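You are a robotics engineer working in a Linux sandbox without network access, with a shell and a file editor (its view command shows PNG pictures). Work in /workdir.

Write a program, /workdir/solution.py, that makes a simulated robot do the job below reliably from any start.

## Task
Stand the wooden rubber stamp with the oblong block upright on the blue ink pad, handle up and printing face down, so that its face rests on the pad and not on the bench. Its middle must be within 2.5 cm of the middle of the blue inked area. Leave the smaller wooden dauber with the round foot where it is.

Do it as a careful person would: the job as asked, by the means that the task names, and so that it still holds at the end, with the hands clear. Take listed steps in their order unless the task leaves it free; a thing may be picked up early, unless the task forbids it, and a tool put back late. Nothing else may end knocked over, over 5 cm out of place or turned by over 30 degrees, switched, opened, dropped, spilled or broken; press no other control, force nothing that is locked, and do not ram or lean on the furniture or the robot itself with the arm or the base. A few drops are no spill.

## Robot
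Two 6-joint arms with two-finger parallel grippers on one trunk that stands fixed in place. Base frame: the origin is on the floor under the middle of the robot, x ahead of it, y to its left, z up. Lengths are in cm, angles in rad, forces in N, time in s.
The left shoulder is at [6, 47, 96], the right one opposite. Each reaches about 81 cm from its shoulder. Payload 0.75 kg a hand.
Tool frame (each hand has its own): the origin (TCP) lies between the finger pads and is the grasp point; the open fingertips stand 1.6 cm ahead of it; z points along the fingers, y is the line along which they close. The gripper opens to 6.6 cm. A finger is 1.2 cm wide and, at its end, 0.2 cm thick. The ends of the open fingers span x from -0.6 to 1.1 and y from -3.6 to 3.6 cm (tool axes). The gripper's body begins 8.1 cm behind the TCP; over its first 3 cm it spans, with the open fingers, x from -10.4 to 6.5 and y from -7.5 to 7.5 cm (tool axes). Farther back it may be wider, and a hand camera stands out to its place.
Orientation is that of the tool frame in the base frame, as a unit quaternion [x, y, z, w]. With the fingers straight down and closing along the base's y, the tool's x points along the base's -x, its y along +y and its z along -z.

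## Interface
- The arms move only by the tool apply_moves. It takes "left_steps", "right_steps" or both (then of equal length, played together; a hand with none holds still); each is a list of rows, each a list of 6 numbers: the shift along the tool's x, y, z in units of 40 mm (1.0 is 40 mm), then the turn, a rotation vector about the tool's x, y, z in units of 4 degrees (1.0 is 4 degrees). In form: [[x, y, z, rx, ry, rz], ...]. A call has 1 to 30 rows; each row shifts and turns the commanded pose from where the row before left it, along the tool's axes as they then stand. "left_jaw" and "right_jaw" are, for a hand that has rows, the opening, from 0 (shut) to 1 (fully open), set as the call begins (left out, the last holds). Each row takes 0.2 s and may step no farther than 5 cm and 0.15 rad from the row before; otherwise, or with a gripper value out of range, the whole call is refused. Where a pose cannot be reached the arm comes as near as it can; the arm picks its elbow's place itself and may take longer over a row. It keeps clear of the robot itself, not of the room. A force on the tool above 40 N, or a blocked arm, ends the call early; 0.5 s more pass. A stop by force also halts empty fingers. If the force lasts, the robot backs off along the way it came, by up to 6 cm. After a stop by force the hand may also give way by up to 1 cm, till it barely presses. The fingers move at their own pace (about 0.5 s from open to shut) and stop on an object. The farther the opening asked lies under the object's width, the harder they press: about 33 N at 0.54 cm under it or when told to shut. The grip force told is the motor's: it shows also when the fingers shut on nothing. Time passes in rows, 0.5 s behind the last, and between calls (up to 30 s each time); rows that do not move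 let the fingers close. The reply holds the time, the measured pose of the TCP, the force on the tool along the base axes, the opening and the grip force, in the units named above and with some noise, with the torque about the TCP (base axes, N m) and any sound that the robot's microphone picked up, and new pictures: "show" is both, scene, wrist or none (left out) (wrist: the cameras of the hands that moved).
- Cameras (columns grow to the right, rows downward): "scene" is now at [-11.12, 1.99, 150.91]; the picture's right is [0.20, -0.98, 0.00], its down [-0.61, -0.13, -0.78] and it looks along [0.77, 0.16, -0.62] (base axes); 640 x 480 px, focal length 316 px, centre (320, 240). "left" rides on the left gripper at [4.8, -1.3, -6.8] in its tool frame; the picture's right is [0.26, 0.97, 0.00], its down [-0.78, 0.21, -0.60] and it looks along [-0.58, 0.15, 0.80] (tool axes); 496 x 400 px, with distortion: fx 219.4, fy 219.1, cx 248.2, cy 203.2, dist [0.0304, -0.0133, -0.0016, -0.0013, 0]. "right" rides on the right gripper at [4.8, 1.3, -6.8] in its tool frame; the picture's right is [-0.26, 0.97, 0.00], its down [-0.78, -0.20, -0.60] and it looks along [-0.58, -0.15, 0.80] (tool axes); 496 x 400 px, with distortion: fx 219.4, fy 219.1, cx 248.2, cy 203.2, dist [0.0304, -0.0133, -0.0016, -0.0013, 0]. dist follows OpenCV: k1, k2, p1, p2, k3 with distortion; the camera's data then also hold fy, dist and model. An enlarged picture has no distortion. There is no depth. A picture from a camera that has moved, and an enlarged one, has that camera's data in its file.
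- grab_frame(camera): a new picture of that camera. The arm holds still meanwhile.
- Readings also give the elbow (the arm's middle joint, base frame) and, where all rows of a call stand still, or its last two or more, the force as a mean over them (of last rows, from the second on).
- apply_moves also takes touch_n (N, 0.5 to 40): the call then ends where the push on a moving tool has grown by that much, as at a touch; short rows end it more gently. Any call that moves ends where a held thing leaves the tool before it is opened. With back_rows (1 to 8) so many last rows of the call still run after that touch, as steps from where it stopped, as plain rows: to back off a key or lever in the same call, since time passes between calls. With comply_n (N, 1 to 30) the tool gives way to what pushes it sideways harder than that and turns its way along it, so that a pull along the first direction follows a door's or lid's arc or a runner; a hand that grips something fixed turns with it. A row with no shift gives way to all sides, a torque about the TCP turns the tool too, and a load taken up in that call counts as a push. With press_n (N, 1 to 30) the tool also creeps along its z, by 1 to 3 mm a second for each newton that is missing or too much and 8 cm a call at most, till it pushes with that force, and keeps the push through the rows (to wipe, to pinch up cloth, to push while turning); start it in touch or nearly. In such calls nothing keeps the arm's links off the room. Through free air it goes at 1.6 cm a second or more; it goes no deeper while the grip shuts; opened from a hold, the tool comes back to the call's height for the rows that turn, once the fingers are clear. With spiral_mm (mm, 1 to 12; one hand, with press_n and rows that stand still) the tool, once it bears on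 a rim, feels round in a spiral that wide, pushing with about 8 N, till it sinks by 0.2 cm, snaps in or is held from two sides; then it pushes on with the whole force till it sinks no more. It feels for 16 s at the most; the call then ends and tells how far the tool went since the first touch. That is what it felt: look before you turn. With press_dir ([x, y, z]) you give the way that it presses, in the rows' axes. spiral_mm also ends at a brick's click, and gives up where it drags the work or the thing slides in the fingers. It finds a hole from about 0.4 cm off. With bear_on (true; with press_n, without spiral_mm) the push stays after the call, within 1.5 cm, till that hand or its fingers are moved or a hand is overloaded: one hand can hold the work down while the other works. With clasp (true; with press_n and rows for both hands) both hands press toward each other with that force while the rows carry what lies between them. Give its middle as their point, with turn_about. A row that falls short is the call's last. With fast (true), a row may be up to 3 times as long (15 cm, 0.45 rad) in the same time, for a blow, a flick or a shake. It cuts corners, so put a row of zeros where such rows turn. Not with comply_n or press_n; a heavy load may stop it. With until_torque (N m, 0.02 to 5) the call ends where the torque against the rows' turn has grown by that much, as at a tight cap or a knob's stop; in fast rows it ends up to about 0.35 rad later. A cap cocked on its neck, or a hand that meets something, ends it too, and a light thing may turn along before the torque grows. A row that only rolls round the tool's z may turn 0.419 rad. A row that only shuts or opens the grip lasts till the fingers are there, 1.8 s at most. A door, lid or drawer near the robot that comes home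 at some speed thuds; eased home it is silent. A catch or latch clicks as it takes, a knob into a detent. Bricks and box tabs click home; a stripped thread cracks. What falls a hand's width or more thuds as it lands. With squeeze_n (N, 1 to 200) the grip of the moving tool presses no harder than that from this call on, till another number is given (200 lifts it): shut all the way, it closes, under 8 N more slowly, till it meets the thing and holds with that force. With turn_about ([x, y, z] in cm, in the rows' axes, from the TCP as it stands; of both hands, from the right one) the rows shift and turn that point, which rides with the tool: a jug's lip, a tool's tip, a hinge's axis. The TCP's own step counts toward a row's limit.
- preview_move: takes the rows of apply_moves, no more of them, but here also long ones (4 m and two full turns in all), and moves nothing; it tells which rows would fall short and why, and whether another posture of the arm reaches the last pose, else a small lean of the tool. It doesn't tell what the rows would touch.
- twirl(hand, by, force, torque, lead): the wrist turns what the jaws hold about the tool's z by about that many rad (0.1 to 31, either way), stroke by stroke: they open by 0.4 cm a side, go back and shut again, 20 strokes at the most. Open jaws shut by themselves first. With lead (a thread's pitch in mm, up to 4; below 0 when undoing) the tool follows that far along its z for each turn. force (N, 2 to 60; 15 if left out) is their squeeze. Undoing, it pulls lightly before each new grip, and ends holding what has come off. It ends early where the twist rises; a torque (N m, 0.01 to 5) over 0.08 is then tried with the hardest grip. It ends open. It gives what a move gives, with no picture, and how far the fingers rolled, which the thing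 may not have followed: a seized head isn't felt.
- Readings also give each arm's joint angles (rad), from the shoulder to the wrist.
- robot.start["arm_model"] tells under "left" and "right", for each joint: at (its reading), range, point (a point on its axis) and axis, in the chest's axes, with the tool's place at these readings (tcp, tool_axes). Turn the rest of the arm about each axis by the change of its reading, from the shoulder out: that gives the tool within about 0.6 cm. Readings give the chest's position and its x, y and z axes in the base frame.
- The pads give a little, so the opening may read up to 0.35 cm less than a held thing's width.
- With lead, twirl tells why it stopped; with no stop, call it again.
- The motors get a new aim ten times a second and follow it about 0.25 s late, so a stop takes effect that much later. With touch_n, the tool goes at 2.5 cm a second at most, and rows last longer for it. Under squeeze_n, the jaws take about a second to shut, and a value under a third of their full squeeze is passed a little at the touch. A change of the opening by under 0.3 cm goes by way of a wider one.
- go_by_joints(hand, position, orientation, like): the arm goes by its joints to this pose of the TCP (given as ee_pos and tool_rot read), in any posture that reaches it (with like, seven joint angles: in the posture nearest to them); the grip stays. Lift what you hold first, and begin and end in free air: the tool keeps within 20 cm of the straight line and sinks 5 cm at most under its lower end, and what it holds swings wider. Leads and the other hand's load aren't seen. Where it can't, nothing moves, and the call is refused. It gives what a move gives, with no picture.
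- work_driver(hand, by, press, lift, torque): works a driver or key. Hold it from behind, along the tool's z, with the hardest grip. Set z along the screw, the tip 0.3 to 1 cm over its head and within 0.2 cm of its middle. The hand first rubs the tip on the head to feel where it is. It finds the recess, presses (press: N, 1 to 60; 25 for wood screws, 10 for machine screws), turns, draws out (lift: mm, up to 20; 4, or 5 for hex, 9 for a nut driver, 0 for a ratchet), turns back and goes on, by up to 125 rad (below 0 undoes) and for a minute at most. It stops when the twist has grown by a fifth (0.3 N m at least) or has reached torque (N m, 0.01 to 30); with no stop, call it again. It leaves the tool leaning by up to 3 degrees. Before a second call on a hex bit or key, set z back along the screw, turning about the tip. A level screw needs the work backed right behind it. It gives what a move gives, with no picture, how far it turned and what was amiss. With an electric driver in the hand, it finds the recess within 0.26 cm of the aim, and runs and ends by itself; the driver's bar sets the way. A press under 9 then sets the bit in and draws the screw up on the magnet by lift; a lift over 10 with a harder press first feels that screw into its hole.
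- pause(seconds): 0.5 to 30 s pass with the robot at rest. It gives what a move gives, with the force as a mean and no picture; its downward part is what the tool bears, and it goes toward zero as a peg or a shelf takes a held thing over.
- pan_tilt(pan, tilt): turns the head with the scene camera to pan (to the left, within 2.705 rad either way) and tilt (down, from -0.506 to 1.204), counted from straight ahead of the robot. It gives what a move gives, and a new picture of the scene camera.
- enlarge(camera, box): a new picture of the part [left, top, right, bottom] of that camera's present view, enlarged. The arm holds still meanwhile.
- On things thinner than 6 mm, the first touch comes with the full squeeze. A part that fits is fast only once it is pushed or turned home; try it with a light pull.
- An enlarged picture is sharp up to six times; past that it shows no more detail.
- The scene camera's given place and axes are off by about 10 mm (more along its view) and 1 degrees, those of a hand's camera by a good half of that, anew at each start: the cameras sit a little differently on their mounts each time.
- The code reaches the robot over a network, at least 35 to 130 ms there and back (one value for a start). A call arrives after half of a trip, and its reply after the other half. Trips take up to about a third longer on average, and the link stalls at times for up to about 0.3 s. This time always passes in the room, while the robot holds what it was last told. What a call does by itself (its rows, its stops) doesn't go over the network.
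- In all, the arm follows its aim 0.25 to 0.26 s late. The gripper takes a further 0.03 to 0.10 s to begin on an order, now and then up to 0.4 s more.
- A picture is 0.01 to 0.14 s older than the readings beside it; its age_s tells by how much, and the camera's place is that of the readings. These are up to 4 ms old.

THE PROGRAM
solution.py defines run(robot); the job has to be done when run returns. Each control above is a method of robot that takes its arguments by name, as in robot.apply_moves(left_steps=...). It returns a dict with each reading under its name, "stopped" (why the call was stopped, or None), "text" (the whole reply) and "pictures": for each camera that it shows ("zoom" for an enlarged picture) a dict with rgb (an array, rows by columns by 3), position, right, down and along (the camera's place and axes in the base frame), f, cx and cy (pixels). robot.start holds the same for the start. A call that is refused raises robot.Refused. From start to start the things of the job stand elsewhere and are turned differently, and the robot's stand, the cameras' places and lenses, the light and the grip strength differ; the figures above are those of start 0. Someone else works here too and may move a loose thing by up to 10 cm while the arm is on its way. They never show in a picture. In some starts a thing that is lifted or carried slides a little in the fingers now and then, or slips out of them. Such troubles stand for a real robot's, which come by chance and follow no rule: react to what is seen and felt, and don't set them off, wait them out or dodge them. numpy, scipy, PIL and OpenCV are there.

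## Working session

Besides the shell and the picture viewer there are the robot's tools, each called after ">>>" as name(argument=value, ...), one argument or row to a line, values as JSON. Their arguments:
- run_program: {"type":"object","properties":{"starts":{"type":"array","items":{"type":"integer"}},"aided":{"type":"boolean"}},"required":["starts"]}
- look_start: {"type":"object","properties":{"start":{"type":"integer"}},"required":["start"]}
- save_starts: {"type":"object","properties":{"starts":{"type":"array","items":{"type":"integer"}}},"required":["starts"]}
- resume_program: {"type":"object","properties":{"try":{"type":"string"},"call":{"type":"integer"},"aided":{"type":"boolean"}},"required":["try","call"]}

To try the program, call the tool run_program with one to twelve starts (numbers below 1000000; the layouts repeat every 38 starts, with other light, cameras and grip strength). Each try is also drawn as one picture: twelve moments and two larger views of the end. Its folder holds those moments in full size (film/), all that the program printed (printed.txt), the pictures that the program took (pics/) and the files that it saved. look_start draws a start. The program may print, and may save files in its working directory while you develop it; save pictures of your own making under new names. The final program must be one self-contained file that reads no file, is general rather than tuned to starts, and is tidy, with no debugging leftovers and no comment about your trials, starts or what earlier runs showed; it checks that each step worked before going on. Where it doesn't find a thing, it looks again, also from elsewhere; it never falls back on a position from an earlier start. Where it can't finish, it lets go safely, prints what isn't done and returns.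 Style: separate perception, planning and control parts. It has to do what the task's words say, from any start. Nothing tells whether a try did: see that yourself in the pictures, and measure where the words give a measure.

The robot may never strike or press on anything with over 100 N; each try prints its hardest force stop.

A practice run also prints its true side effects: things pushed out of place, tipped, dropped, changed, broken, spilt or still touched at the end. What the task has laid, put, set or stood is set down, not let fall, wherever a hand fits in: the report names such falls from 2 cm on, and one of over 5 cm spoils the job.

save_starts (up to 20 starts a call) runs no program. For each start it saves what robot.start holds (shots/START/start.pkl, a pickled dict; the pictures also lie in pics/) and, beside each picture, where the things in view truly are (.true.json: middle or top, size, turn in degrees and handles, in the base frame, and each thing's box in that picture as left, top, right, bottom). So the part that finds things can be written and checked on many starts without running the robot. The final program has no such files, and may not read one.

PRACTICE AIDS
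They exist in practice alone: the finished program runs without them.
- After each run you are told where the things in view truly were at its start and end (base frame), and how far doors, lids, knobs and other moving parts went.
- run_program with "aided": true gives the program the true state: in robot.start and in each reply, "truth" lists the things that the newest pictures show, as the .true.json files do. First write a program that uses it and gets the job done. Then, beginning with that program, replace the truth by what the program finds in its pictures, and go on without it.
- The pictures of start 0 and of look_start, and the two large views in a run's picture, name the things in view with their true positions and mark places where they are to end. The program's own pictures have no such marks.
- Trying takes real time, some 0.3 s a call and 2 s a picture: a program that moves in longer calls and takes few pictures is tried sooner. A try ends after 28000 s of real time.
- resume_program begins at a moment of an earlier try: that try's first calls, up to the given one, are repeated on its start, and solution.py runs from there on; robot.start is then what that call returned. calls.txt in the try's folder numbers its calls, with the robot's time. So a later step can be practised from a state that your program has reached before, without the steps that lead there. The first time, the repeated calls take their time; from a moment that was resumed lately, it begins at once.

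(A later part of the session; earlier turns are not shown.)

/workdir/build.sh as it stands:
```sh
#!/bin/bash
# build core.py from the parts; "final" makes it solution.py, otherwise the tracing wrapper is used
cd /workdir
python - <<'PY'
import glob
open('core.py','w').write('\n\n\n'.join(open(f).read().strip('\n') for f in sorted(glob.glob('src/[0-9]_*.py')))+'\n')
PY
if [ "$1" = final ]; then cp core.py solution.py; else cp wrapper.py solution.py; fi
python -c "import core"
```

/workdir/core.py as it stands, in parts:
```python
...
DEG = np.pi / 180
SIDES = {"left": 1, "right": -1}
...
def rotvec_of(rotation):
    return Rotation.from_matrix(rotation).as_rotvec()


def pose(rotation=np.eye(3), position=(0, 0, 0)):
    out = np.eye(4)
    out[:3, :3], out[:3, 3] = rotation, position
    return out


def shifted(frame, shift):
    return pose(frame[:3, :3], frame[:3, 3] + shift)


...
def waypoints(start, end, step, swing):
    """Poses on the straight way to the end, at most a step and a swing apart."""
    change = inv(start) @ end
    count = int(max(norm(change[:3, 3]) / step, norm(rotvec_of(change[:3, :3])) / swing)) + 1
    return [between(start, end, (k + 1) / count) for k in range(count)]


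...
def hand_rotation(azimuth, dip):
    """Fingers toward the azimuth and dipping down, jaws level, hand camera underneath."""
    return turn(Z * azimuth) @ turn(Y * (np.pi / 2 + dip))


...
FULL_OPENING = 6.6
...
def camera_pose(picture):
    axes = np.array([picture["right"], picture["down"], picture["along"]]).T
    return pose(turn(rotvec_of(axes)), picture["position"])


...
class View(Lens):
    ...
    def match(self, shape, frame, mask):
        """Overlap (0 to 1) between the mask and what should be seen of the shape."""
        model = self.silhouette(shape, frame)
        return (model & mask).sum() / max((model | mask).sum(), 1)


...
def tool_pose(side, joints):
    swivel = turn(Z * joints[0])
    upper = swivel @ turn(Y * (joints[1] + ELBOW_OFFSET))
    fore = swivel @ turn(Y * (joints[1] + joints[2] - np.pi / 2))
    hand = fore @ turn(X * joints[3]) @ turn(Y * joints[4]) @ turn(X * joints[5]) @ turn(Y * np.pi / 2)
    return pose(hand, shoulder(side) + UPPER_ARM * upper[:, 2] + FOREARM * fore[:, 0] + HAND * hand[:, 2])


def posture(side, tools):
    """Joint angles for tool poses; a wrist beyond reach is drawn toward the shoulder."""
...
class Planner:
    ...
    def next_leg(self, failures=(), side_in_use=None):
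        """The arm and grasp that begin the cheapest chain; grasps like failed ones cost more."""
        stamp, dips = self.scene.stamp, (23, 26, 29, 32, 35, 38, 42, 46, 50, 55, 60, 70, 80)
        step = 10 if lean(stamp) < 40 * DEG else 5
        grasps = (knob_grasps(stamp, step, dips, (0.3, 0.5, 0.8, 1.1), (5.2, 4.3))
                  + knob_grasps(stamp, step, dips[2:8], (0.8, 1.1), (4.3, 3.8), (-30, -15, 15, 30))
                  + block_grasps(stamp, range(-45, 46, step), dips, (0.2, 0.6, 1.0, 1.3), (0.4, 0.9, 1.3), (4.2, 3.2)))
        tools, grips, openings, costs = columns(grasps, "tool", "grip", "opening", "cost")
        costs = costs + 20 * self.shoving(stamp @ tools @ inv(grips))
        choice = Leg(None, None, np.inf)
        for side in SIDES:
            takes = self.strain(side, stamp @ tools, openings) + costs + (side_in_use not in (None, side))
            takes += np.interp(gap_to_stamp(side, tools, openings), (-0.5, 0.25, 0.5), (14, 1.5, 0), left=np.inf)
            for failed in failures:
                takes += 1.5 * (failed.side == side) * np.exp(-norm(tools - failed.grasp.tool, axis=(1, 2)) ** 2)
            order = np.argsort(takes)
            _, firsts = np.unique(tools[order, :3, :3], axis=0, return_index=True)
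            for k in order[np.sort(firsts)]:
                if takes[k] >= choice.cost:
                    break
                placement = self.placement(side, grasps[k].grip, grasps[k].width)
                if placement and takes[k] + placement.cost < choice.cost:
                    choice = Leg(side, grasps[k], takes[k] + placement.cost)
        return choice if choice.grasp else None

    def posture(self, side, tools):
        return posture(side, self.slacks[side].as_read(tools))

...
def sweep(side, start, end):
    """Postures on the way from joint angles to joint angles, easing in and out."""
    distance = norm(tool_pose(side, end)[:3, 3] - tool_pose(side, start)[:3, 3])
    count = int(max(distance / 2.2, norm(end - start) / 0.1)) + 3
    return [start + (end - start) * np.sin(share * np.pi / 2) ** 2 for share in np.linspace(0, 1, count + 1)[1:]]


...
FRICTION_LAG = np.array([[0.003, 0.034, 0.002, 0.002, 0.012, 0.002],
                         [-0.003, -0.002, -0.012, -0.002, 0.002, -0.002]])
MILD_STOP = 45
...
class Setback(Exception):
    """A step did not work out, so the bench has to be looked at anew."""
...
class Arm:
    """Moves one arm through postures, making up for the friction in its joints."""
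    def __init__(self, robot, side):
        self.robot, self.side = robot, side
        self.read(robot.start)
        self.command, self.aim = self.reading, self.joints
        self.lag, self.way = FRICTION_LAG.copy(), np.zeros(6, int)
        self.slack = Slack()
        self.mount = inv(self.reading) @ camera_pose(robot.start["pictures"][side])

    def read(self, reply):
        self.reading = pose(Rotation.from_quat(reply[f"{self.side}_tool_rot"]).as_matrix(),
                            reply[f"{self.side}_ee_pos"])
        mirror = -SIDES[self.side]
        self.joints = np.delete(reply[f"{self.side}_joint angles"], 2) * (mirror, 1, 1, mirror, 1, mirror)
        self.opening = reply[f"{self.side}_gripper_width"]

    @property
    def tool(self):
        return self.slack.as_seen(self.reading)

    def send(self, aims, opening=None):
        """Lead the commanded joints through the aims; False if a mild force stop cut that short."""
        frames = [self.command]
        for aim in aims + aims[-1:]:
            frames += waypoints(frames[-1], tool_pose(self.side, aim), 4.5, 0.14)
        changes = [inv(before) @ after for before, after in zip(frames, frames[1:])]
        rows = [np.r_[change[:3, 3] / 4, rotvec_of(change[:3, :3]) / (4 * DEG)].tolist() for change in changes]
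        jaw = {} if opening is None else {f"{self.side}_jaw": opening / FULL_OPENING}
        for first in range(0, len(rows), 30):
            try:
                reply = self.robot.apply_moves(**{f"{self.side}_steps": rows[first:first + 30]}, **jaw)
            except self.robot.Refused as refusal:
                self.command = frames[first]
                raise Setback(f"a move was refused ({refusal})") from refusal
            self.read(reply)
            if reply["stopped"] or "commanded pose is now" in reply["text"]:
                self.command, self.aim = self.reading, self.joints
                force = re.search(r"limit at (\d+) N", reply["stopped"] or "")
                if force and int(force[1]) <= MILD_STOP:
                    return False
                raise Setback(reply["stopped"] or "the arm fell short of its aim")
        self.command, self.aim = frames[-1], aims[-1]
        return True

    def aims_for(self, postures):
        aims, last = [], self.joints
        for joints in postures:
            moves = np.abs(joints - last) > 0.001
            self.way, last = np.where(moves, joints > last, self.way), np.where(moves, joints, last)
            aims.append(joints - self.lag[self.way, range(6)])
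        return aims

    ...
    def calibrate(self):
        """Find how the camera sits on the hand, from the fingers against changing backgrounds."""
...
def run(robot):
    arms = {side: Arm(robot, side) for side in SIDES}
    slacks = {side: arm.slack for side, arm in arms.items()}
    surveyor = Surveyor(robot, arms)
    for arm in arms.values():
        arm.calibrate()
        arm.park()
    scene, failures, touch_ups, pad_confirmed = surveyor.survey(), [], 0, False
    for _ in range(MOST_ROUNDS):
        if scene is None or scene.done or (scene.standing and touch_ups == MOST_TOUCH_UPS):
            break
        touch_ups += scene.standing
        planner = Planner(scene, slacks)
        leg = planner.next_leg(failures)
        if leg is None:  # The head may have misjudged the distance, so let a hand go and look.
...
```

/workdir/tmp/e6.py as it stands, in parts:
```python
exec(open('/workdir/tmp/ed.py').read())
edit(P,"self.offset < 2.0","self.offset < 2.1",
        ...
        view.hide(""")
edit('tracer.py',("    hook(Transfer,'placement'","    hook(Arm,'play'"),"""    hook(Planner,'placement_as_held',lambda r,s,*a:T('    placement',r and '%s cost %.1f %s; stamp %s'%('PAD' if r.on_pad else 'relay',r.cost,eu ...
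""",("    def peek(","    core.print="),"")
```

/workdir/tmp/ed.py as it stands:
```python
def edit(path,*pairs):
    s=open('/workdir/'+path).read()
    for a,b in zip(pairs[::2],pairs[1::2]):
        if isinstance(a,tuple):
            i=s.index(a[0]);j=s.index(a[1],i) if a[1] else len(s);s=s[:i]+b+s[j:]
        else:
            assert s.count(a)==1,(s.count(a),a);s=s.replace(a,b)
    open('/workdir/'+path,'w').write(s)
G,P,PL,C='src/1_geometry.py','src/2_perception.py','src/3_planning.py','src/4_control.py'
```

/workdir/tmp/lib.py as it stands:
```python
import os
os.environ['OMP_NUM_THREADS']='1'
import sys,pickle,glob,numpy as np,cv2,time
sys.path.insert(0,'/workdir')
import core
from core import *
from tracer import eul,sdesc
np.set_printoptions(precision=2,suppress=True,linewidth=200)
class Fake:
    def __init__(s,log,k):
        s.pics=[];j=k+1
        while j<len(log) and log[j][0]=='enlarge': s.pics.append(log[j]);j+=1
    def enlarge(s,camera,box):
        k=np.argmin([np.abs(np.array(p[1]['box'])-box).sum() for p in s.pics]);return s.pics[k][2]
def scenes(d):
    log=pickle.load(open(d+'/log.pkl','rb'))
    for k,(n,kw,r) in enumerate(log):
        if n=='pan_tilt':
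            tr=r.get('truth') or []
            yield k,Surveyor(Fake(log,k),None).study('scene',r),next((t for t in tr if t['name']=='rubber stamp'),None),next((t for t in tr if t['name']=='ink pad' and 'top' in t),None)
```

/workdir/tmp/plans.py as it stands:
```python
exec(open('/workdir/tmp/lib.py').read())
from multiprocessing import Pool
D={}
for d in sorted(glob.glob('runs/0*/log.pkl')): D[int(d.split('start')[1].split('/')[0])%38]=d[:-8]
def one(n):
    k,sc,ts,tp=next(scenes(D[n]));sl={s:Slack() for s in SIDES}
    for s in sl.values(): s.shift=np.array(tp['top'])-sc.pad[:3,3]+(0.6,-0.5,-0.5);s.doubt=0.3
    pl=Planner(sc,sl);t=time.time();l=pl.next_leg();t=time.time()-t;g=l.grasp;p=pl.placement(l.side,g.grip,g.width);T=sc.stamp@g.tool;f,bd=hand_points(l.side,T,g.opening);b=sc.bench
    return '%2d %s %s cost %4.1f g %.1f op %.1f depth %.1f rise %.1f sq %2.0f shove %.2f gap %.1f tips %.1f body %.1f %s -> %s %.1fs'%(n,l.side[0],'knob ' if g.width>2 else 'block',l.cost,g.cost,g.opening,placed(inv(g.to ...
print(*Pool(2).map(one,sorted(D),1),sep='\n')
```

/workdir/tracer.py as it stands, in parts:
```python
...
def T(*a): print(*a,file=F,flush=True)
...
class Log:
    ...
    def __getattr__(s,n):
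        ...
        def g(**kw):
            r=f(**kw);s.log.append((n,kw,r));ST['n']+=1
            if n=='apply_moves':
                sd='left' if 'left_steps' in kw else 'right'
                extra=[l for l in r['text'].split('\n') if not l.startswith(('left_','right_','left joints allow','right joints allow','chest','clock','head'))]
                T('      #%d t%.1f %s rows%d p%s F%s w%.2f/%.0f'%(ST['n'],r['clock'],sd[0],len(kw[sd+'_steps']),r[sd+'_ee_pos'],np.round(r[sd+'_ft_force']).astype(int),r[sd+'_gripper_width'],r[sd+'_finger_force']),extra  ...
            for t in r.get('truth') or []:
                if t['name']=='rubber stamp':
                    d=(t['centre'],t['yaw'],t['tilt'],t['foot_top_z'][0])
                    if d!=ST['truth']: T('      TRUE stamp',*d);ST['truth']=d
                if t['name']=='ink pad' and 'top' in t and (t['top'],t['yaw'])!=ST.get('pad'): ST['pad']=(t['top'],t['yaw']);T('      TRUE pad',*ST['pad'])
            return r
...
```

```bash
cd /workdir && sed -n '/-- approach/,/PRINT Starting/p' runs/017_start59/trace.txt | head -60 | cut -c1-200; grep -B3 -A3 'out of reach' runs/017_start56/trace.txt | cut -c1-420 | head -30; grep -c 'out of reach' runs/01[1-7]*/trace.txt | grep -v ':0'
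```

```text
  -- approach
      #18 t32.9 r rows4 p[58.42, -8.3, 96.91] F[-5 -4  2] w4.20/0 
      #19 t36.7 r rows15 p[63.69, -8.48, 91.26] F[-27 -22  -2] w4.20/0 
        err [-0.73  0.86 -0.11] dq [17 -1  7 -1  2 12] way [0 1 0 1 1 0] lag [ 1 -4  6 18  4 -3]
    track#20 stamp match 0.933 at [-1.01  4.3   8.22] jump [-0.2   0.47 -0.47] twist [ 0.84  1.34 -1.13]
    slack [ 1.23 -1.77 -0.55] [-2.89  1.09  2.66]
      #21 t38.2 r rows3 p[64.34, -8.78, 92.09] F[-20 -17  -1] w4.20/0 
        err [0.06 0.06 0.  ] dq [ 1  6 -8 -6  2  0] way [0 1 0 1 1 0] lag [ 2  2 -1 12  7 -4]
    track#22 stamp match 0.929 at [-0.04  4.91  8.31] jump [0.1  0.1  0.02] twist [0.67 0.52 0.07]
    slack [ 1.14 -1.61 -0.55] [-3.15  1.31  2.4 ]
      #23 t40.5 r rows7 p[65.6, -8.55, 89.41] F[-26 -20   0] w4.20/0 
        err [ 0.01 -0.01  0.06] dq [  0   8 -18   0  11   0] way [0 1 0 1 1 0] lag [  2  10 -20  12  18  -4]
    track#24 stamp match 0.940 at [-1.    4.95  5.56] jump [-0.04  0.02  0.16] twist [ 0.96  1.01 -0.41]
    slack [ 1.27 -1.53 -0.5 ] [-3.41  1.51  2.32]
      #25 t42.1 r rows4 p[66.13, -8.55, 88.85] F[4 4 5] w4.20/0 
        err [0.29 0.15 1.  ] dq [  0   3 -28   0   4   0] way [0 1 1 0 0 1] lag [  2  12 -34  17  23  -9]
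    track#26 stamp match 0.928 at [-1.06  5.08  4.78] jump [-0.09  0.05  0.03] twist [ 0.47  0.2  -1.29]
    slack [ 1.41 -1.47 -0.33] [-3.41  1.51  2.32]
      #27 t43.6 r rows3 p[65.79, -8.75, 88.12] F[3 3 3] w4.20/0 
        err [-0.06 -0.    0.12] dq [  0 -12  22  -3 -12   5] way [0 1 1 1 1 0] lag [  2   0 -12   9   6   1]
    track#28 stamp match 0.908 at [-1.96  5.26  4.4 ] jump [0.08 0.01 0.  ] twist [ 0.15  0.43 -1.27]
    slack [ 1.44 -1.49 -0.28] [-3.41  1.51  2.32]
      #29 t45.3 r rows3 p[65.74, -8.79, 87.63] F[0 1 4] w4.20/0 
        err [-0.13 -0.02 -0.41] dq [-1  6  0  5  3 -6] way [0 1 0 1 1 0] lag [  1   6 -20  14   9  -5]
    track#30 stamp match 0.883 at [-2.45  5.33  4.11] jump [0.1  0.06 0.11] twist [ 0.1   1.01 -1.58]
    slack [ 1.55 -1.45 -0.28] [-3.41  1.51  2.32]
      #31 t46.7 r rows3 p[65.79, -8.84, 87.33] F[ 2  1 -1] w4.20/0 
        err [-0.1  -0.04 -0.7 ] dq [ -1  -2  22  -4 -16   7] way [1 0 0 0 0 1] lag [-3 17  2 13  7 -2]
    track#32 stamp match 0.882 at [-2.59  5.37  3.94] jump [0.19 0.01 0.1 ] twist [ 0.45  1.02 -1.74]
    slack [ 1.58 -1.46 -0.3 ] [-3.41  1.51  2.32]
PRINT Starting over: the hand does not get to the stamp.
  -- approach
      #45 t73.8 r rows4 p[59.83, -10.88, 96.63] F[-14 -11  -1] w4.20/0 
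      #46 t77.0 r rows13 p[63.97, -8.41, 91.81] F[-26 -19  -3] w4.20/0 
        err [-0.72  0.88 -0.27] dq [17  5 -5 -4 12  7] way [0 1 0 1 1 0] lag [ 2  3 -6 12 11 -5]
    track#47 stamp match 0.929 at [-0.41  3.25  9.05] jump [-0.08  0.24 -0.46] twist [ 0.26  1.1  -0.16]
    slack [ 1.16 -1.46 -0.61] [-3.09  2.14  2.16]
      #48 t78.5 r rows3 p[64.4, -9.13, 92.15] F[ 8  7 -1] w4.20/0 
        err [-0.03 -0.01 -0.44] dq [ 0  9 -6  2  4 -1] way [0 0 0 1 1 0] lag [  2  26 -12  15  15  -5]
    track#49 stamp match 0.931 at [0.03 4.16 9.1 ] jump [ 0.09  0.03 -0.03] twist [0.46 0.71 0.46]
    slack [ 1.06 -1.4  -0.59] [-3.2   2.48  1.84]
      #50 t80.7 r rows6 p[65.73, -8.6, 89.79] F[-28 -20  -2] w4.20/0 
        err [-0.09 -0.07 -0.19] dq [-2 -2 10  3 -5 -9] way [0 1 0 1 1 0] lag [  0   0  -2  18   9 -14]
    track#51 stamp match 0.933 at [-0.75  4.26  6.36] jump [-0.05  0.07 -0.04] twist [ 0.37  0.49 -0.5 ]
    slack [ 1.07 -1.32 -0.44] [-3.36  2.55  1.87]
      #52 t82.5 r rows4 p[66.39, -8.32, 88.7] F[-28 -21  -1] w4.20/0 
        err [ 0.02 -0.08  0.02] dq [-1 -3  6 -9 -5  6] way [0 1 0 1 1 1] lag [-1 -3  4  9  4  0]
    track#53 stamp match 0.923 at [-1.07  4.34  5.1 ] jump [-0.    0.04  0.06] twist [-0.01  0.28 -0.88]
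    slack [ 1.16 -1.26 -0.41] [-3.36  2.55  1.87]
  -- take
      #54 t84.4 r rows4 p[66.43, -8.41, 88.6] F[-27 -21   0] w1.60/25 
      TRUE stamp [66.8, -3.9, 87.5] 19.0 86 84.9
      TRUE pad [57.9, -3.9, 86.4] -53.0
      #55 t86.2 r rows6 p[66.67, -8.35, 90.71] F[ 7  5 -7] w1.60/24 
      TRUE stamp [67.1, -3.8, 89.7] 19.0 86 87.2
        err [-0.   -0.1  -1.32] dq [  0  30 -21  -1  16  -3] way [0 0 0 1 1 1] lag [ -1  55 -17   8  20  -3]
      #56 t87.6 r rows4 p[66.69, -8.22, 91.98] F[ 6  5 -6] w1.60/25 
      TRUE stamp [67.1, -3.7, 91.0] 19.0 86 88.6
        err [-0.07  0.06 -0.01] dq [  0   3  -8   8   9 -11] way [0 0 0 1 1 1] lag [ -1  56 -20  16  24 -14]
  -- carry
  -- carry
    held#29 match 0.953 pinch [-0.04 -0.1   0.63] twist [ 0.12  0.13 -0.31]
    placement relay cost 4.9 [62.99 -4.23 89.32] az45 dip42 roll0; stamp mid [63.    0.   88.75] yaw 45 tilt 90 roll -0
      #30 t44.5 r rows15 p[68.07, -3.91, 91.29] F[-4 -4 -4] w1.66/30 ['right hand out of reach, approached as far as the arm can: row 1 (row 1: joint 2 at its end (1 is at the shoulder); short by 1.0 cm and 0.017 rad)']
      TRUE stamp [69.2, -0.1, 91.1] 14.0 88 89.3
        err [3.26 0.92 0.54] dq [  98  291 -567 -715  266  947] way [0 0 1 1 0 0] lag [ 25  56 -34 -24  34  24]
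      #31 t46.1 r rows4 p[68.23, -3.87, 93.39] F[-4 -6  2] w4.48/0 
--
  -- break_off
  -- let_go
      #33 t49.3 r rows4 p[68.2, -3.87, 93.95] F[-6 -6  4] w4.18/0 
      #34 t50.1 r rows8 p[68.27, -4.04, 94.0] F[-3 -6  4] w4.18/0 ['right hand out of reach, approached as far as the arm can: row 1 (row 1: joint 2 at its end (1 is at the shoulder); short by 1.0 cm and 0.087 rad)']
        err [ 0.04 -0.19 -2.48] dq [  0  39 -10 -10   9  18] way [0 0 1 1 0 0] lag [ 25  56 -34 -24  34  24]
      #35 t51.6 r rows5 p[68.1, -4.43, 90.45] F[23 21 -5] w4.18/0 
        err [-0.2 -0.4 -5.9] dq [  0  12 134 -44 -63  66] way [0 0 1 1 0 0] lag [ 25  56  10 -24 -10  24]
runs/017_start56/trace.txt:2
```

```bash
cd /workdir && cat > tmp/r56.py <<'E'
exec(open('/workdir/tmp/lib.py').read())
log=pickle.load(open('runs/017_start56/log.pkl','rb'))
print(log[0][2]['arm_model']['right'])
for k in (27,28,30,31,32,33,34,35,36):
    n,kw,r=log[k];print('----',k,n,len(kw.get('right_steps',[])),np.round(kw['right_steps'][:2],3).tolist() if 'right_steps' in kw else '',r['stopped']);print('\n'.join(l for l in r['text'].split('\n') if not l.startswith(('left','chest','head','right_t','right_f','right_g','right_el'))))
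E
python tmp/r56.py | cut -c1-900; sed -n '/-- take/,/PRINT Starting/p' runs/017_start56/trace.txt | head -12| cut -c1-200;  grep -A12 '#35 t51' runs/017_start56/trace.txt | cut -c1-200; grep -l 'out of reach' runs/0*/trace.txt | wc -l; grep -h 'out of reach' runs/0*/trace.txt | cut -c1-330 | head -20
```

```text
{'at': [1.05069, 0.33353, 0.0, 0.84352, 0.0, 1.97624, 1.04929], 'range': [[-3.05433, 3.05433], [-1.81514, 1.22173], [0.0, 0.0], [0.03491, 3.10669], [-3.05433, 3.05433], [-1.8326, 2.19911], [-3.05433, 3.05433]], 'point': [[6.0, -47.0, -4.81], [6.0, -47.0, 0.0], [6.0, -47.0, 0.0], [13.68, -33.6, 26.4], [22.85, -17.57, 34.07], [27.44, -9.55, 37.91], [27.38, -9.66, 27.43]], 'axis': [[0.0, 0.0, 1.0], [-0.8678, 0.4969, 0.0], [0.0, 0.0, 0.0], [-0.8678, 0.4969, 0.0], [0.4589, 0.8014, 0.3837], [-0.8678, 0.497, 0.0], [-0.0058, -0.0101, -0.9999]], 'slides': [False, False, False, False, False, False, False], 'tcp': [27.34, -9.76, 17.93], 'tool_axes': [[-1.0, -0.0006, 0.005], [-0.0007, 0.9999, -0.0101], [-0.005, -0.0101, -0.9999]]}
---- 27 apply_moves 4 [[-0.0, -0.0, 0.0, -0.0, 0.0, -0.0], [-0.0, -0.0, 0.0, -0.0, 0.0, 0.0]] None
clock: 41.4
right_ee_pos: [67.55, -4.4, 86.86]
right_mean force: [-24.44, -21.68, 2.48]
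right_joint angles: [0.677, 1.211, 0.0, 0.408, -0.422, 0.714, 0.597]
right joints allow a turn about the tool's z of: [2.443, -3.665]
---- 28 apply_moves 6 [[-0.534, 0.036, -0.323, -0.074, -0.384, 0.164], [-0.148, 0.011, -0.095, -0.033, -0.125, 0.037]] None
clock: 43.2
right_ee_pos: [67.96, -4.11, 89.9]
right_joint angles: [0.677, 1.223, 0.0, 0.3, -0.4, 0.766, 0.562]
right joints allow a turn about the tool's z of: [2.443, -3.491]
---- 30 apply_moves 15 [[-0.587, 0.053, -0.284, -0.124, -0.545, 0.2], [-0.04, 0.019, -0.039, -0.155, 0.042, -0.134]] None
clock: 44.5
right_ee_pos: [68.07, -3.91, 91.29]
right_joint angles: [0.677, 1.22, 0.0, 0.274, -0.391, 0.775, 0.559]
right hand out of reach, approached as far as the arm can: row 1 (row 1: joint 2 at its end (1 is at the shoulder); short by 1.0 cm and 0.017 rad)
right joints allow a turn about the tool's z of: [2.443, -3.491]
---- 31 apply_moves 4 [[0.0, -0.0, -0.0, 0.0, -0.0, -0.0], [0.0, 0.0, -0.0, -0.0, -0.0, -0.0]] None
clock: 46.1
right_ee_pos: [68.23, -3.87, 93.39]
right_mean force: [-5.68, -5.9, 0.82]
right_joint angles: [0.677, 1.21, 0.0, 0.239, -0.387, 0.789, 0.55]
right joints allow a turn about the tool's z of: [2.443, -3.491]
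---- 32 apply_moves 4 [[0.0, 0.0, -0.0, -0.0, -0.0, -0.0], [0.0, 0.0, -0.0, -0.0, -0.0, -0.0]] None
clock: 47.7
right_ee_pos: [68.14, -3.93, 92.12]
right_mean force: [-2.65, -2.77, -2.18]
right_joint angles: [0.677, 1.218, 0.0, 0.255, -0.389, 0.784, 0.552]
right joints allow a turn about the tool's z of: [2.443, -3.491]
---- 33 apply_moves 4 [[0.0, 0.0, -0.0, -0.0, -0.0, -0.0], [0.0, 0.0, -0.0, -0.0, -0.0, -0.0]] None
clock: 49.3
right_ee_pos: [68.2, -3.87, 93.95]
right_mean force: [-5.79, -6.0, 2.2]
right_joint angles: [0.677, 1.204, 0.0, 0.232, -0.384, 0.796, 0.546]
right joints allow a turn about the tool's z of: [2.443, -3.491]
---- 34 apply_moves 8 [[-0.254, -0.16, 0.043, 1.15, -0.307, 1.119], [-0.264, -0.136, 0.06, 1.15, -0.307, 1.119]] None
clock: 50.1
right_ee_pos: [68.27, -4.04, 94.0]
right_joint angles: [0.677, 1.21, 0.0, 0.222, -0.394, 0.805, 0.564]
right hand out of reach, approached as far as the arm can: row 1 (row 1: joint 2 at its end (1 is at the shoulder); short by 1.0 cm and 0.087 rad)
right joints allow a turn about the tool's z of: [2.443, -3.665]
---- 35 apply_moves 5 [[0.412, -0.087, 0.26, 0.226, 0.341, 0.08], [-0.128, 0.013, -0.083, -0.03, -0.108, 0.029]] None
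clock: 51.6
right_ee_pos: [68.1, -4.43, 90.45]
right_joint angles: [0.677, 1.19, 0.0, 0.356, -0.438, 0.742, 0.63]
right joints allow a turn about the tool's z of: [2.443, -3.665]
---- 36 apply_moves 9 [[0.825, -0.234, 0.428, 0.573, 0.762, 0.14], [-0.156, 0.017, -0.103, -0.04, -0.131, 0.039]] None
clock: 54.0
right_ee_pos: [68.2, -5.18, 91.89]
right_joint angles: [0.677, 1.154, 0.0, 0.386, -0.48, 0.759, 0.688]
right joints allow a turn about the tool's z of: [2.269, -3.665]
  -- take
      #27 t41.4 r rows4 p[67.55, -4.4, 86.86] F[-24 -21   4] w1.66/29 
      TRUE stamp [68.6, -0.6, 86.6] 13.0 90 84.9
      #28 t43.2 r rows6 p[67.96, -4.11, 89.9] F[13 12 -2] w1.66/30 
      TRUE stamp [69.0, -0.3, 89.7] 14.0 89 87.9
        err [ 0.13  0.08 -0.48] dq [   0   59 -108   22   52  -35] way [0 0 0 1 1 0] lag [  2  56 -20  20  24 -20]
  -- carry
    held#29 match 0.953 pinch [-0.04 -0.1   0.63] twist [ 0.12  0.13 -0.31]
    placement relay cost 4.9 [62.99 -4.23 89.32] az45 dip42 roll0; stamp mid [63.    0.   88.75] yaw 45 tilt 90 roll -0
      #30 t44.5 r rows15 p[68.07, -3.91, 91.29] F[-4 -4 -4] w1.66/30 ['right hand out of reach, approached as far as the arm can: row 1 (row 1: joint 2 at its end (1 is at the shoulder); short by 1.0 
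      TRUE stamp [69.2, -0.1, 91.1] 14.0 88 89.3
        err [3.26 0.92 0.54] dq [  98  291 -567 -715  266  947] way [0 0 1 1 0 0] lag [ 25  56 -34 -24  34  24]
      #35 t51.6 r rows5 p[68.1, -4.43, 90.45] F[23 21 -5] w4.18/0 
        err [-0.2 -0.4 -5.9] dq [  0  12 134 -44 -63  66] way [0 0 1 1 0 0] lag [ 25  56  10 -24 -10  24]
      #36 t54.0 r rows9 p[68.2, -5.18, 91.89] F[26 22 -4] w4.18/0 
        err [-0.08 -0.88 -4.6 ] dq [  0  44  30 -42  17  58] way [0 0 1 1 0 0] lag [ 25  56  10 -24   7  24]
      #37 t55.3 r rows8 p[66.51, -4.79, 90.7] F[-27 -24   0] w4.18/0 ['stops so far: 1, the hardest at 40 N', 'stopped in row 4 (right hand): the force on the tool passed its limit at 40 N (the readin
      #38 t56.4 r rows7 p[67.06, -5.61, 92.87] F[4 3 4] w4.18/0 ['stops so far: 2, the hardest at 40 N', 'stopped in row 3 (right hand): the force on the tool passed its limit at 40 N (the readings ar
      #39 t58.5 r rows6 p[65.58, -5.65, 99.32] F[-9 -9 -4] w4.18/0 ['stops so far: 3, the hardest at 40 N', 'stopped in row 6 (right hand): the force on the tool passed its limit at 40 N (the readings
      #40 t59.5 r rows2 p[65.1, -5.27, 100.82] F[ 4  3 -6] w4.18/0 ['stops so far: 3, the hardest at 40 N']
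        err [-0.05  0.6   2.44] dq [  1 -20 -20  28 -14 -31] way [1 0 1 1 1 0] lag [  1  36 -10   4  10  -7]
      #41 t65.5 r rows27 p[35.7, -49.0, 110.51] F[13  0  8] w6.59/0 ['stops so far: 3, the hardest at 40 N']
        err [-0.3  -1.    0.51] dq [-51 -33  20  26 -27 -16] way [0 0 1 1 1 0] lag [-19  12  10  20 -17 -20]
  pad match 0.975 [66.56 18.28 88.55] yaw -147
  STAMP match 0.879 mid [76.49 -1.15 88.78] yaw -30 tilt 90 roll -0
1
      #30 t44.5 r rows15 p[68.07, -3.91, 91.29] F[-4 -4 -4] w1.66/30 ['right hand out of reach, approached as far as the arm can: row 1 (row 1: joint 2 at its end (1 is at the shoulder); short by 1.0 cm and 0.017 rad)']
      #34 t50.1 r rows8 p[68.27, -4.04, 94.0] F[-3 -6  4] w4.18/0 ['right hand out of reach, approached as far as the arm can: row 1 (row 1: joint 2 at its end (1 is at the shoulder); short by 1.0 cm and 0.087 rad)']
```

```bash
cd /workdir && cp solution.py tmp/final_v1.py && cat > solution.py <<'E'
import sys; sys.path.insert(0,'/workdir')
from core import *
np.set_printoptions(precision=3,suppress=True,linewidth=200)
def run(robot):
    arm=Arm(robot,'right');side='right'
    print('preview',robot.preview_move(right_steps=[[0]*6]))
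    def goto(tool):
        j=posture(side,tool);like=np.insert(j,2,0)
        r=robot.go_by_joints(hand=side,position=tool[:3,3].tolist(),orientation=Rotation.from_matrix(tool[:3,:3]).as_quat().tolist(),like=like.tolist())
        arm.read(r);arm.command,arm.aim=tool,j
        print('goto',r['clock'],r['stopped'],[l for l in r['text'].split('\n') if not l.startswith(('left','right_','chest','head','clock'))],'dq',(arm.joints-j)*1e3)
    park=pose(hand_rotation(10*DEG,70*DEG),(36,-48,110))
    goto(park)
    for k in range(2):
        arm.send([arm.aim]*2);print('still dq',(arm.joints-arm.aim)*1e3)
    for j in ([0.6,0.9,0.45,-0.4,0.7,0.6],[0.5,0.3,1.2,0,1.2,0],[0.6,0.9,0.45,-0.4,0.7,0.6],[0.5,0.8,0.45,-0.3,0.6,0.5]):
        arm.send(sweep(side,arm.joints,np.array(j)));print(j,'dq',(arm.joints-arm.aim)*1e3,'fk',tool_pose(side,arm.joints)[:3,3]-arm.reading[:3,3])
    for t in (arm.reading,shifted(arm.reading,1*Z)):
        try: goto(t)
        except robot.Refused as e: print('refused',e)
    r=robot.apply_moves(right_steps=[[0,0,0.2,0,0,0]]*6);print(r['clock'],r['stopped'],r['right_ee_pos'],r['right_joint angles'],[l for l in r['text'].split('\n') if not l.startswith(('left','right_','chest','head','clock'))])
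    print('preview',robot.preview_move(right_steps=[[0]*6])['text'])
    r=robot.apply_moves(right_steps=[[0,0,-0.2,0,0,0]]*6);print(r['clock'],r['stopped'],r['right_ee_pos'],r['right_joint angles'],[l for l in r['text'].split('\n') if not l.startswith(('left','right_','chest','head','clock'))])
    goto(park)
E
```

```text
(no output)
```

>>> run_program(
  starts=[56],
  aided=true,
)

```text
start 56: the program ran to its end; ended at 27 s after 14 calls; force stops 0; side effects: none; picture: runs/019_start56/film.png
truly, at the start (base frame, cm): rubber stamp middle [69.1, -1.0, 86.6], turned 0.0 degrees; ink pad top [66.8, 16.8, 86.4], turned -148.0 degrees
truly, at the end (base frame, cm): rubber stamp middle [69.1, -1.0, 86.6], turned 0.0 degrees; ink pad top [66.8, 16.8, 86.4], turned -148.0 degrees
preview {'stopped': None, 'text': 'every row is in reach', 'every row is in reach': '', 'truth': [{'name': 'rubber stamp', 'centre': [69.1, -1.0, 86.6], 'size': [6.2, 3.2, 7.8], 'yaw': 0.0, 'tilt': 89, 'foot_top_z': [84.9, 88.2], 'handles': [[69.1, 1.2, 86.6]]}, {'name': 'ink pad', 'top': [66.8, 16.8, 86.4], 'size': [9.6, 5.8], 'yaw': -148.0}], 'pictures': {}}
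goto 2.1 None [] dq [ 4.769 27.865 -3.655 -0.468  8.706  1.056]
still dq [ 0.769 25.865 -2.655 -0.468  7.706 -0.944]
still dq [ 0.769 25.865 -2.655 -0.468  7.706 -0.944]
[0.6, 0.9, 0.45, -0.4, 0.7, 0.6] dq [ -3.  37. -42.  20.  33. -26.] fk [ 0.012  0.051 -0.01 ]
[0.5, 0.3, 1.2, 0, 1.2, 0] dq [ 4. 49. -1. -3.  3.  3.] fk [ 0.001 -0.031 -0.065]
[0.6, 0.9, 0.45, -0.4, 0.7, 0.6] dq [ -3.  35. -42.  14.  33. -21.] fk [ 0.06  -0.056 -0.022]
[0.5, 0.8, 0.45, -0.3, 0.6, 0.5] dq [  3.  67. -24.   5.  16.  -6.] fk [0.011 0.016 0.065]
goto 21.6 None [] dq [ -0.28   17.865 -20.283   7.268  12.48   -8.297]
goto 22.6 None [] dq [  -0.28    89.12  -149.283   30.876   77.902  -35.482]
23.4 None [72.87, -14.05, 112.61] [0.503, 0.941, 0.0, 0.279, -0.262, 0.709, 0.454] ['right hand out of reach, approached as far as the arm can: row 1 (row 1: the arm is stretched; short by 0.8 cm and 0.0 rad)', "right joints allow a turn about the tool's z of: [2.618, -3.491]"]
preview every row is in reach
25.2 None [69.25, -15.22, 111.56] [0.518, 0.632, 0.0, 0.867, -0.412, 0.485, 0.627] ["right joints allow a turn about the tool's z of: [2.443, -3.665]"]
goto 27.1 None [] dq [ 6.769 25.865 -3.655 -6.468 -5.294  3.056]
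```

```bash
cd /workdir && grep -h 'stopped in row' runs/01[2-4]*/trace.txt | cut -c60-600 | sed 's/.*stopped in row [0-9]*//' | sort | uniq -c | sort -rn | head -5; cat > tmp/parks.py <<'E'
import glob,re,numpy as np
np.set_printoptions(precision=1,suppress=True,linewidth=200)
A={0:[],1:[]}
for f in sorted(glob.glob('runs/01[1-7]*/trace.txt')):
    if '017_start56' in f: continue
    L=open(f).read().split('\n');st={'l':0,'r':0}
    for i,l in enumerate(L):
        m=re.match(r'\s+#(\d+) t\S+ (\w) rows',l)
        if m: sd=m[2];n=int(m[1]);st[sd]|='stopped in' in l
        if l.startswith('        err') and n>16 and any(x.startswith('  pad match') for x in L[i+1:i+4]):
            v=[int(x) for x in re.search(r'lag \[(.*)\]',l)[1].split()];A[st[sd]].append(v)
for k in A: a=np.array(A[k]);print(k,len(a),a.mean(0),a.std(0))
E
python tmp/parks.py
```

```text
     14  (right hand): the force on the tool passed its limit at 40 N (the readings are from after the stop); the commanded pose is now the measured one']
      7  (left hand): the force on the tool passed its limit at 40 N (the readings are from after the stop); the commanded pose is now the measured one']
      1 d thing left the tool; the commanded pose is now the measured one.
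      1  (right hand): the held thing left the tool; the commanded pose is now the measured one']
0 211 [-0.2 23.9  0.9  1.3 -2.2 -0.2] [13.9 11.9  7.8 18.2  6.2 15.9]
1 17 [-2.8 19.2  4.7  3.6 -6.4 -3.8] [13.6  9.9 10.4 17.1  9.5 17.5]
```

```bash
cd /workdir && head -3 solution.py && grep -n "20 \* self.shoving\|def anchor" src/*.py; python - <<'E'
exec(open('/workdir/tmp/ed.py').read())
edit(C,
'''        self.mount = inv(self.reading) @ camera_pose(robot.start["pictures"][side])
''','''        self.mount = inv(self.reading) @ camera_pose(robot.start["pictures"][side])
''',
('    def send(self, aims','    def aims_for'),
'''    def anchor(self, tool):
        """Command a nearby pose outright, so that the rows which follow start from a known one."""
        self.command, self.aim = tool, posture(self.side, tool)
        mirror = -SIDES[self.side]
        like = np.insert(self.joints * (mirror, 1, 1, mirror, 1, mirror), 2, 0)
        with suppress(self.robot.Refused):
            reply = self.robot.go_by_joints(hand=self.side, position=tool[:3, 3].tolist(), like=like.tolist(),
                                            orientation=Rotation.from_matrix(tool[:3, :3]).as_quat().tolist())
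            self.read(reply)

    def send(self, aims, opening=None):
        """Lead the commanded joints through the aims; False if a mild force stop or a limit cut that short."""
        frames = [self.command]
        for aim in aims + aims[-1:]:
            frames += waypoints(frames[-1], tool_pose(self.side, aim), 4.5, 0.14)
        changes = [inv(before) @ after for before, after in zip(frames, frames[1:])]
        rows = [np.r_[change[:3, 3] / 4, rotvec_of(change[:3, :3]) / (4 * DEG)].tolist() for change in changes]
        jaw = {} if opening is None else {f"{self.side}_jaw": opening / FULL_OPENING}
        for first in range(0, len(rows), 30):
            try:
                reply = self.robot.apply_moves(**{f"{self.side}_steps": rows[first:first + 30]}, **jaw)
            except self.robot.Refused as refusal:
                self.command = frames[first]
                raise Setback(f"a move was refused ({refusal})") from refusal
            self.read(reply)
            if reply["stopped"]:
                force = re.search(r"limit at (\\d+) N", reply["stopped"])
                if force and int(force[1]) <= MILD_STOP:
                    return False
                raise Setback(reply["stopped"])
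            short = re.search(r"out of reach.*?rows? (\\d+)", reply["text"])
            if short:
                self.anchor(frames[first + int(short[1]) - 1])
                return False
        self.command, self.aim = frames[-1], aims[-1]
        return True

''',
'''        mirror = -SIDES[self.side]
        self.joints = np.delete(reply[f"{self.side}_joint angles"], 2) * (mirror, 1, 1, mirror, 1, mirror)
        self.opening = reply[f"{self.side}_gripper_width"]
''','''        self.joints = np.delete(reply[f"{self.side}_joint angles"], 2) * self.mirror
        self.opening = reply[f"{self.side}_gripper_width"]
        if reply.get("stopped"):
            self.command, self.aim = self.reading, self.joints
''',
'''        mirror = -SIDES[self.side]
        like = np.insert(self.joints * (mirror, 1, 1, mirror, 1, mirror), 2, 0)
''','''        like = np.insert(self.joints * self.mirror, 2, 0)
''',
'''        self.robot, self.side = robot, side
        self.read''','''        self.robot, self.side = robot, side
        self.mirror = np.where([1, 0, 0, 1, 0, 1], -SIDES[side], 1)
        self.read''',
'''    for arm in arms.values():
        arm.calibrate()''','''    for arm in arms.values():
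        arm.anchor(arm.reading)
        arm.calibrate()''')
edit(PL,'20 * self.shoving','55 * self.shoving')
E
grep -h -o "commanded pose is now[^']*\|out of reach[^']*\|blocked[^']*" runs/0*/trace.txt | sed 's/[0-9.]\+/N/g' | sort | uniq -c
./build.sh; cp core.py tmp/core_new.py; time python tmp/plans.py
```

```text
import sys; sys.path.insert(0,'/workdir')
from core import *
np.set_printoptions(precision=3,suppress=True,linewidth=200)
src/3_planning.py:262:        costs = costs + 20 * self.shoving(stamp @ tools @ inv(grips))
     99 commanded pose is now the measured one
      2 commanded pose is now the measured oneN
      2 out of reach, approached as far as the arm can: row N (row N: joint N at its end (N is at the shoulder); short by N cm and N rad)
 0 l knob  cost  0.7 g 0.2 op 5.2 depth 0.5 rise -0.0 sq  0 shove 0.00 gap 1.2 tips 0.5 body 2.1  az-80 dip42 roll0 -> PAD 0.7s
 1 r knob  cost  2.8 g 1.5 op 5.2 depth 0.8 rise -0.0 sq  0 shove 0.00 gap 0.9 tips 0.5 body 2.8  az-3 dip38 roll-0 -> PAD 1.0s
 2 l knob  cost  0.1 g 0.1 op 5.2 depth 0.5 rise -0.0 sq  0 shove 0.00 gap 1.2 tips 0.5 body 2.8  az-99 dip42 roll0 -> PAD 0.5s
 3 l knob  cost  5.8 g 1.6 op 4.3 depth 0.8 rise -0.0 sq  0 shove 0.00 gap 0.6 tips 0.3 body 2.1  az-53 dip60 roll-0 -> PAD 0.6s
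 4 r block cost  4.8 g 0.2 op 4.2 depth 0.4 rise 0.2 sq  0 shove 0.00 gap 0.7 tips 0.5 body 3.6  az-0 dip50 roll-0 -> relay 0.7s
 5 l knob  cost  0.9 g 0.7 op 5.2 depth 0.5 rise -0.0 sq  0 shove 0.00 gap 1.0 tips 0.6 body 4.1  az-70 dip46 roll-0 -> PAD 0.6s
 6 l knob  cost  0.1 g 0.1 op 5.2 depth 0.5 rise -0.0 sq  0 shove 0.00 gap 1.2 tips 0.5 body 3.0  az-91 dip46 roll-0 -> PAD 0.6s
 7 l block cost  4.5 g 0.2 op 4.2 depth 0.4 rise 0.2 sq  0 shove 0.00 gap 0.7 tips 0.5 body 3.6  az-38 dip50 roll-0 -> relay 0.6s
 8 r block cost  5.8 g 0.2 op 4.2 depth 0.4 rise 0.2 sq  0 shove 0.00 gap 0.7 tips 0.5 body 3.0  az-1 dip46 roll0 -> relay 0.8s
 9 l knob  cost  2.2 g 1.1 op 5.2 depth 0.5 rise -0.0 sq  0 shove 0.00 gap 0.9 tips 0.5 body 1.9  az-64 dip42 roll-0 -> PAD 0.6s
10 r block cost  5.1 g 0.3 op 4.2 depth 0.4 rise 0.2 sq  5 shove 0.00 gap 0.8 tips 0.5 body 2.4  az5 dip42 roll0 -> relay 0.7s
11 r block cost  6.1 g 0.3 op 4.2 depth 0.4 rise 0.2 sq  5 shove 0.00 gap 0.8 tips 0.5 body 2.4  az4 dip42 roll0 -> relay 0.7s
12 r block cost  7.8 g 0.2 op 4.2 depth 0.4 rise 0.2 sq  0 shove 0.00 gap 0.7 tips 0.5 body 3.6  az-0 dip50 roll-0 -> relay 0.9s
13 r block cost  5.4 g 0.7 op 4.2 depth 0.4 rise 0.6 sq  5 shove 0.00 gap 0.7 tips 0.9 body 2.6  az9 dip39 roll5 -> relay 0.6s
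14 l knob  cost  4.7 g 1.5 op 5.2 depth 0.5 rise -0.0 sq  0 shove 0.00 gap 0.8 tips 0.5 body 3.7  az-60 dip42 roll-0 -> PAD 0.9s
15 l knob  cost  2.5 g 1.1 op 5.2 depth 0.5 rise -0.0 sq  0 shove 0.00 gap 0.9 tips 0.6 body 1.3  az-66 dip38 roll-0 -> PAD 0.8s
16 r knob  cost  6.5 g 0.7 op 5.2 depth 0.8 rise -0.0 sq  0 shove 0.00 gap 0.8 tips 0.7 body 1.0  az76 dip50 roll0 -> relay 0.6s
17 r block cost  4.7 g 0.2 op 4.2 depth 0.4 rise 0.2 sq  0 shove 0.00 gap 0.6 tips 0.6 body 2.0  az1 dip42 roll-0 -> relay 0.7s
18 r block cost  8.3 g 1.5 op 4.2 depth 0.4 rise 1.0 sq 15 shove 0.00 gap 0.6 tips 1.4 body 1.9  az16 dip35 roll-0 -> relay 0.5s
19 r block cost  7.8 g 1.2 op 4.2 depth 0.4 rise 1.0 sq 10 shove 0.00 gap 0.3 tips 1.1 body 2.0  az-4 dip34 roll3 -> relay 0.6s
20 l knob  cost  0.2 g 0.1 op 5.2 depth 0.5 rise -0.0 sq  0 shove 0.00 gap 1.2 tips 0.5 body 2.8  az-85 dip46 roll0 -> PAD 0.5s
21 r block cost  9.4 g 2.4 op 3.2 depth 0.9 rise 0.2 sq 10 shove 0.01 gap 0.6 tips 1.3 body 2.9  az7 dip46 roll0 -> relay 0.5s
22 l knob  cost  2.8 g 0.7 op 5.2 depth 0.5 rise -0.0 sq  0 shove 0.00 gap 1.0 tips 0.5 body 1.4  az-63 dip42 roll-0 -> PAD 0.6s
23 l knob  cost  2.5 g 1.5 op 5.2 depth 0.8 rise -0.0 sq  0 shove 0.00 gap 0.9 tips 0.7 body 1.8  az-67 dip46 roll-0 -> PAD 0.7s
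24 l knob  cost  2.1 g 1.1 op 5.2 depth 0.5 rise -0.0 sq  0 shove 0.00 gap 0.9 tips 0.5 body 2.4  az-64 dip42 roll0 -> PAD 0.5s
25 l knob  cost  1.9 g 1.1 op 5.2 depth 0.5 rise -0.0 sq  0 shove 0.00 gap 1.0 tips 0.4 body 2.8  az-59 dip42 roll0 -> PAD 0.5s
26 l knob  cost  2.7 g 0.2 op 5.2 depth 0.5 rise -0.0 sq  0 shove 0.00 gap 1.2 tips 0.5 body 4.0  az-68 dip46 roll0 -> PAD 0.7s
27 l knob  cost  5.7 g 3.2 op 5.2 depth 1.1 rise -0.0 sq  0 shove 0.00 gap 0.7 tips 0.5 body 1.1  az-58 dip35 roll0 -> PAD 0.6s
28 r block cost  6.0 g 0.6 op 4.2 depth 0.4 rise 0.6 sq  0 shove 0.00 gap 0.6 tips 0.7 body 2.7  az10 dip41 roll4 -> relay 0.7s
29 r block cost  4.9 g 0.2 op 4.2 depth 0.4 rise 0.2 sq  0 shove 0.00 gap 0.7 tips 0.5 body 3.0  az-1 dip46 roll-0 -> relay 0.7s
30 l knob  cost  2.2 g 1.5 op 5.2 depth 0.5 rise -0.0 sq  0 shove 0.00 gap 0.8 tips 0.6 body 1.8  az-61 dip38 roll0 -> PAD 0.6s
31 l knob  cost  5.2 g 3.1 op 5.2 depth 0.8 rise -0.0 sq  0 shove 0.00 gap 0.5 tips 0.8 body 1.4  az-51 dip35 roll0 -> PAD 0.7s
32 l knob  cost  5.3 g 3.1 op 5.2 depth 0.8 rise -0.0 sq  0 shove 0.00 gap 0.5 tips 0.7 body 1.8  az-66 dip46 roll-0 -> PAD 0.6s
33 l knob  cost  0.1 g 0.1 op 5.2 depth 0.5 rise -0.0 sq  0 shove 0.00 gap 1.3 tips 0.5 body 5.6  az-60 dip60 roll-0 -> PAD 0.5s
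34 l knob  cost  0.3 g 0.1 op 5.2 depth 0.5 rise -0.0 sq  0 shove 0.00 gap 1.2 tips 0.5 body 4.1  az-90 dip46 roll0 -> PAD 0.5s
35 l knob  cost  2.5 g 1.1 op 5.2 depth 0.5 rise -0.0 sq  0 shove 0.00 gap 0.9 tips 0.6 body 1.8  az-65 dip38 roll-0 -> PAD 0.6s
36 l knob  cost  1.6 g 0.4 op 5.2 depth 0.5 rise -0.0 sq  0 shove 0.00 gap 1.1 tips 0.5 body 1.6  az-73 dip46 roll-0 -> PAD 0.5s
37 r block cost  7.9 g 0.4 op 4.2 depth 0.4 rise 0.2 sq 10 shove 0.00 gap 0.7 tips 0.5 body 2.0  az10 dip42 roll-0 -> relay 0.6s
real	0m44.477s
user	1m22.049s
sys	0m4.502s
```

```bash
cd /workdir && python - <<'E'
exec(open('/workdir/tmp/ed.py').read())
edit(C,
('    def anchor(self','    def send(self'),
'''    def anchor(self):
        """Tell the arm outright to stay where it is, so that the rows which follow start from a known pose."""
        aim = posture(self.side, self.reading) - FRICTION_LAG.mean(axis=0)
        tool = tool_pose(self.side, aim)
        with suppress(self.robot.Refused):
            reply = self.robot.go_by_joints(hand=self.side, position=tool[:3, 3].tolist(),
                                            orientation=Rotation.from_matrix(tool[:3, :3]).as_quat().tolist(),
                                            like=np.insert(aim * self.mirror, 2, 0).tolist())
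            self.command, self.aim = tool, aim
            self.read(reply)

''',
'''                self.anchor(frames[first + int(short[1]) - 1])
''','''                self.command = frames[first + int(short[1]) - 1]
                self.anchor()
''',
'arm.anchor(arm.reading)','arm.anchor()')
edit('tracer.py',"""            for t in r.get('truth') or []:""","""            if n=='go_by_joints': T('      #%d ANCHOR'%ST['n'],r['stopped'])
            for t in r.get('truth') or []:""")
E
./build.sh
```

```text
(no output)
```

>>> run_program(
  starts=[56],
  aided=true,
)

```text
start 56: the program ran to its end; ended at 142 s after 97 calls; force stops 0; side effects: none; picture: runs/020_start56/film.png
truly, at the start (base frame, cm): rubber stamp middle [69.1, -1.0, 86.6], turned 0.0 degrees; ink pad top [66.8, 16.8, 86.4], turned -148.0 degrees
truly, at the end (base frame, cm): rubber stamp middle [66.6, 16.7, 90.3], turned -132.0 degrees; ink pad top [66.8, 16.8, 86.4], turned -148.0 degrees
Done: the stamp stands on the pad, 0.1 cm from the middle of the ink.
```

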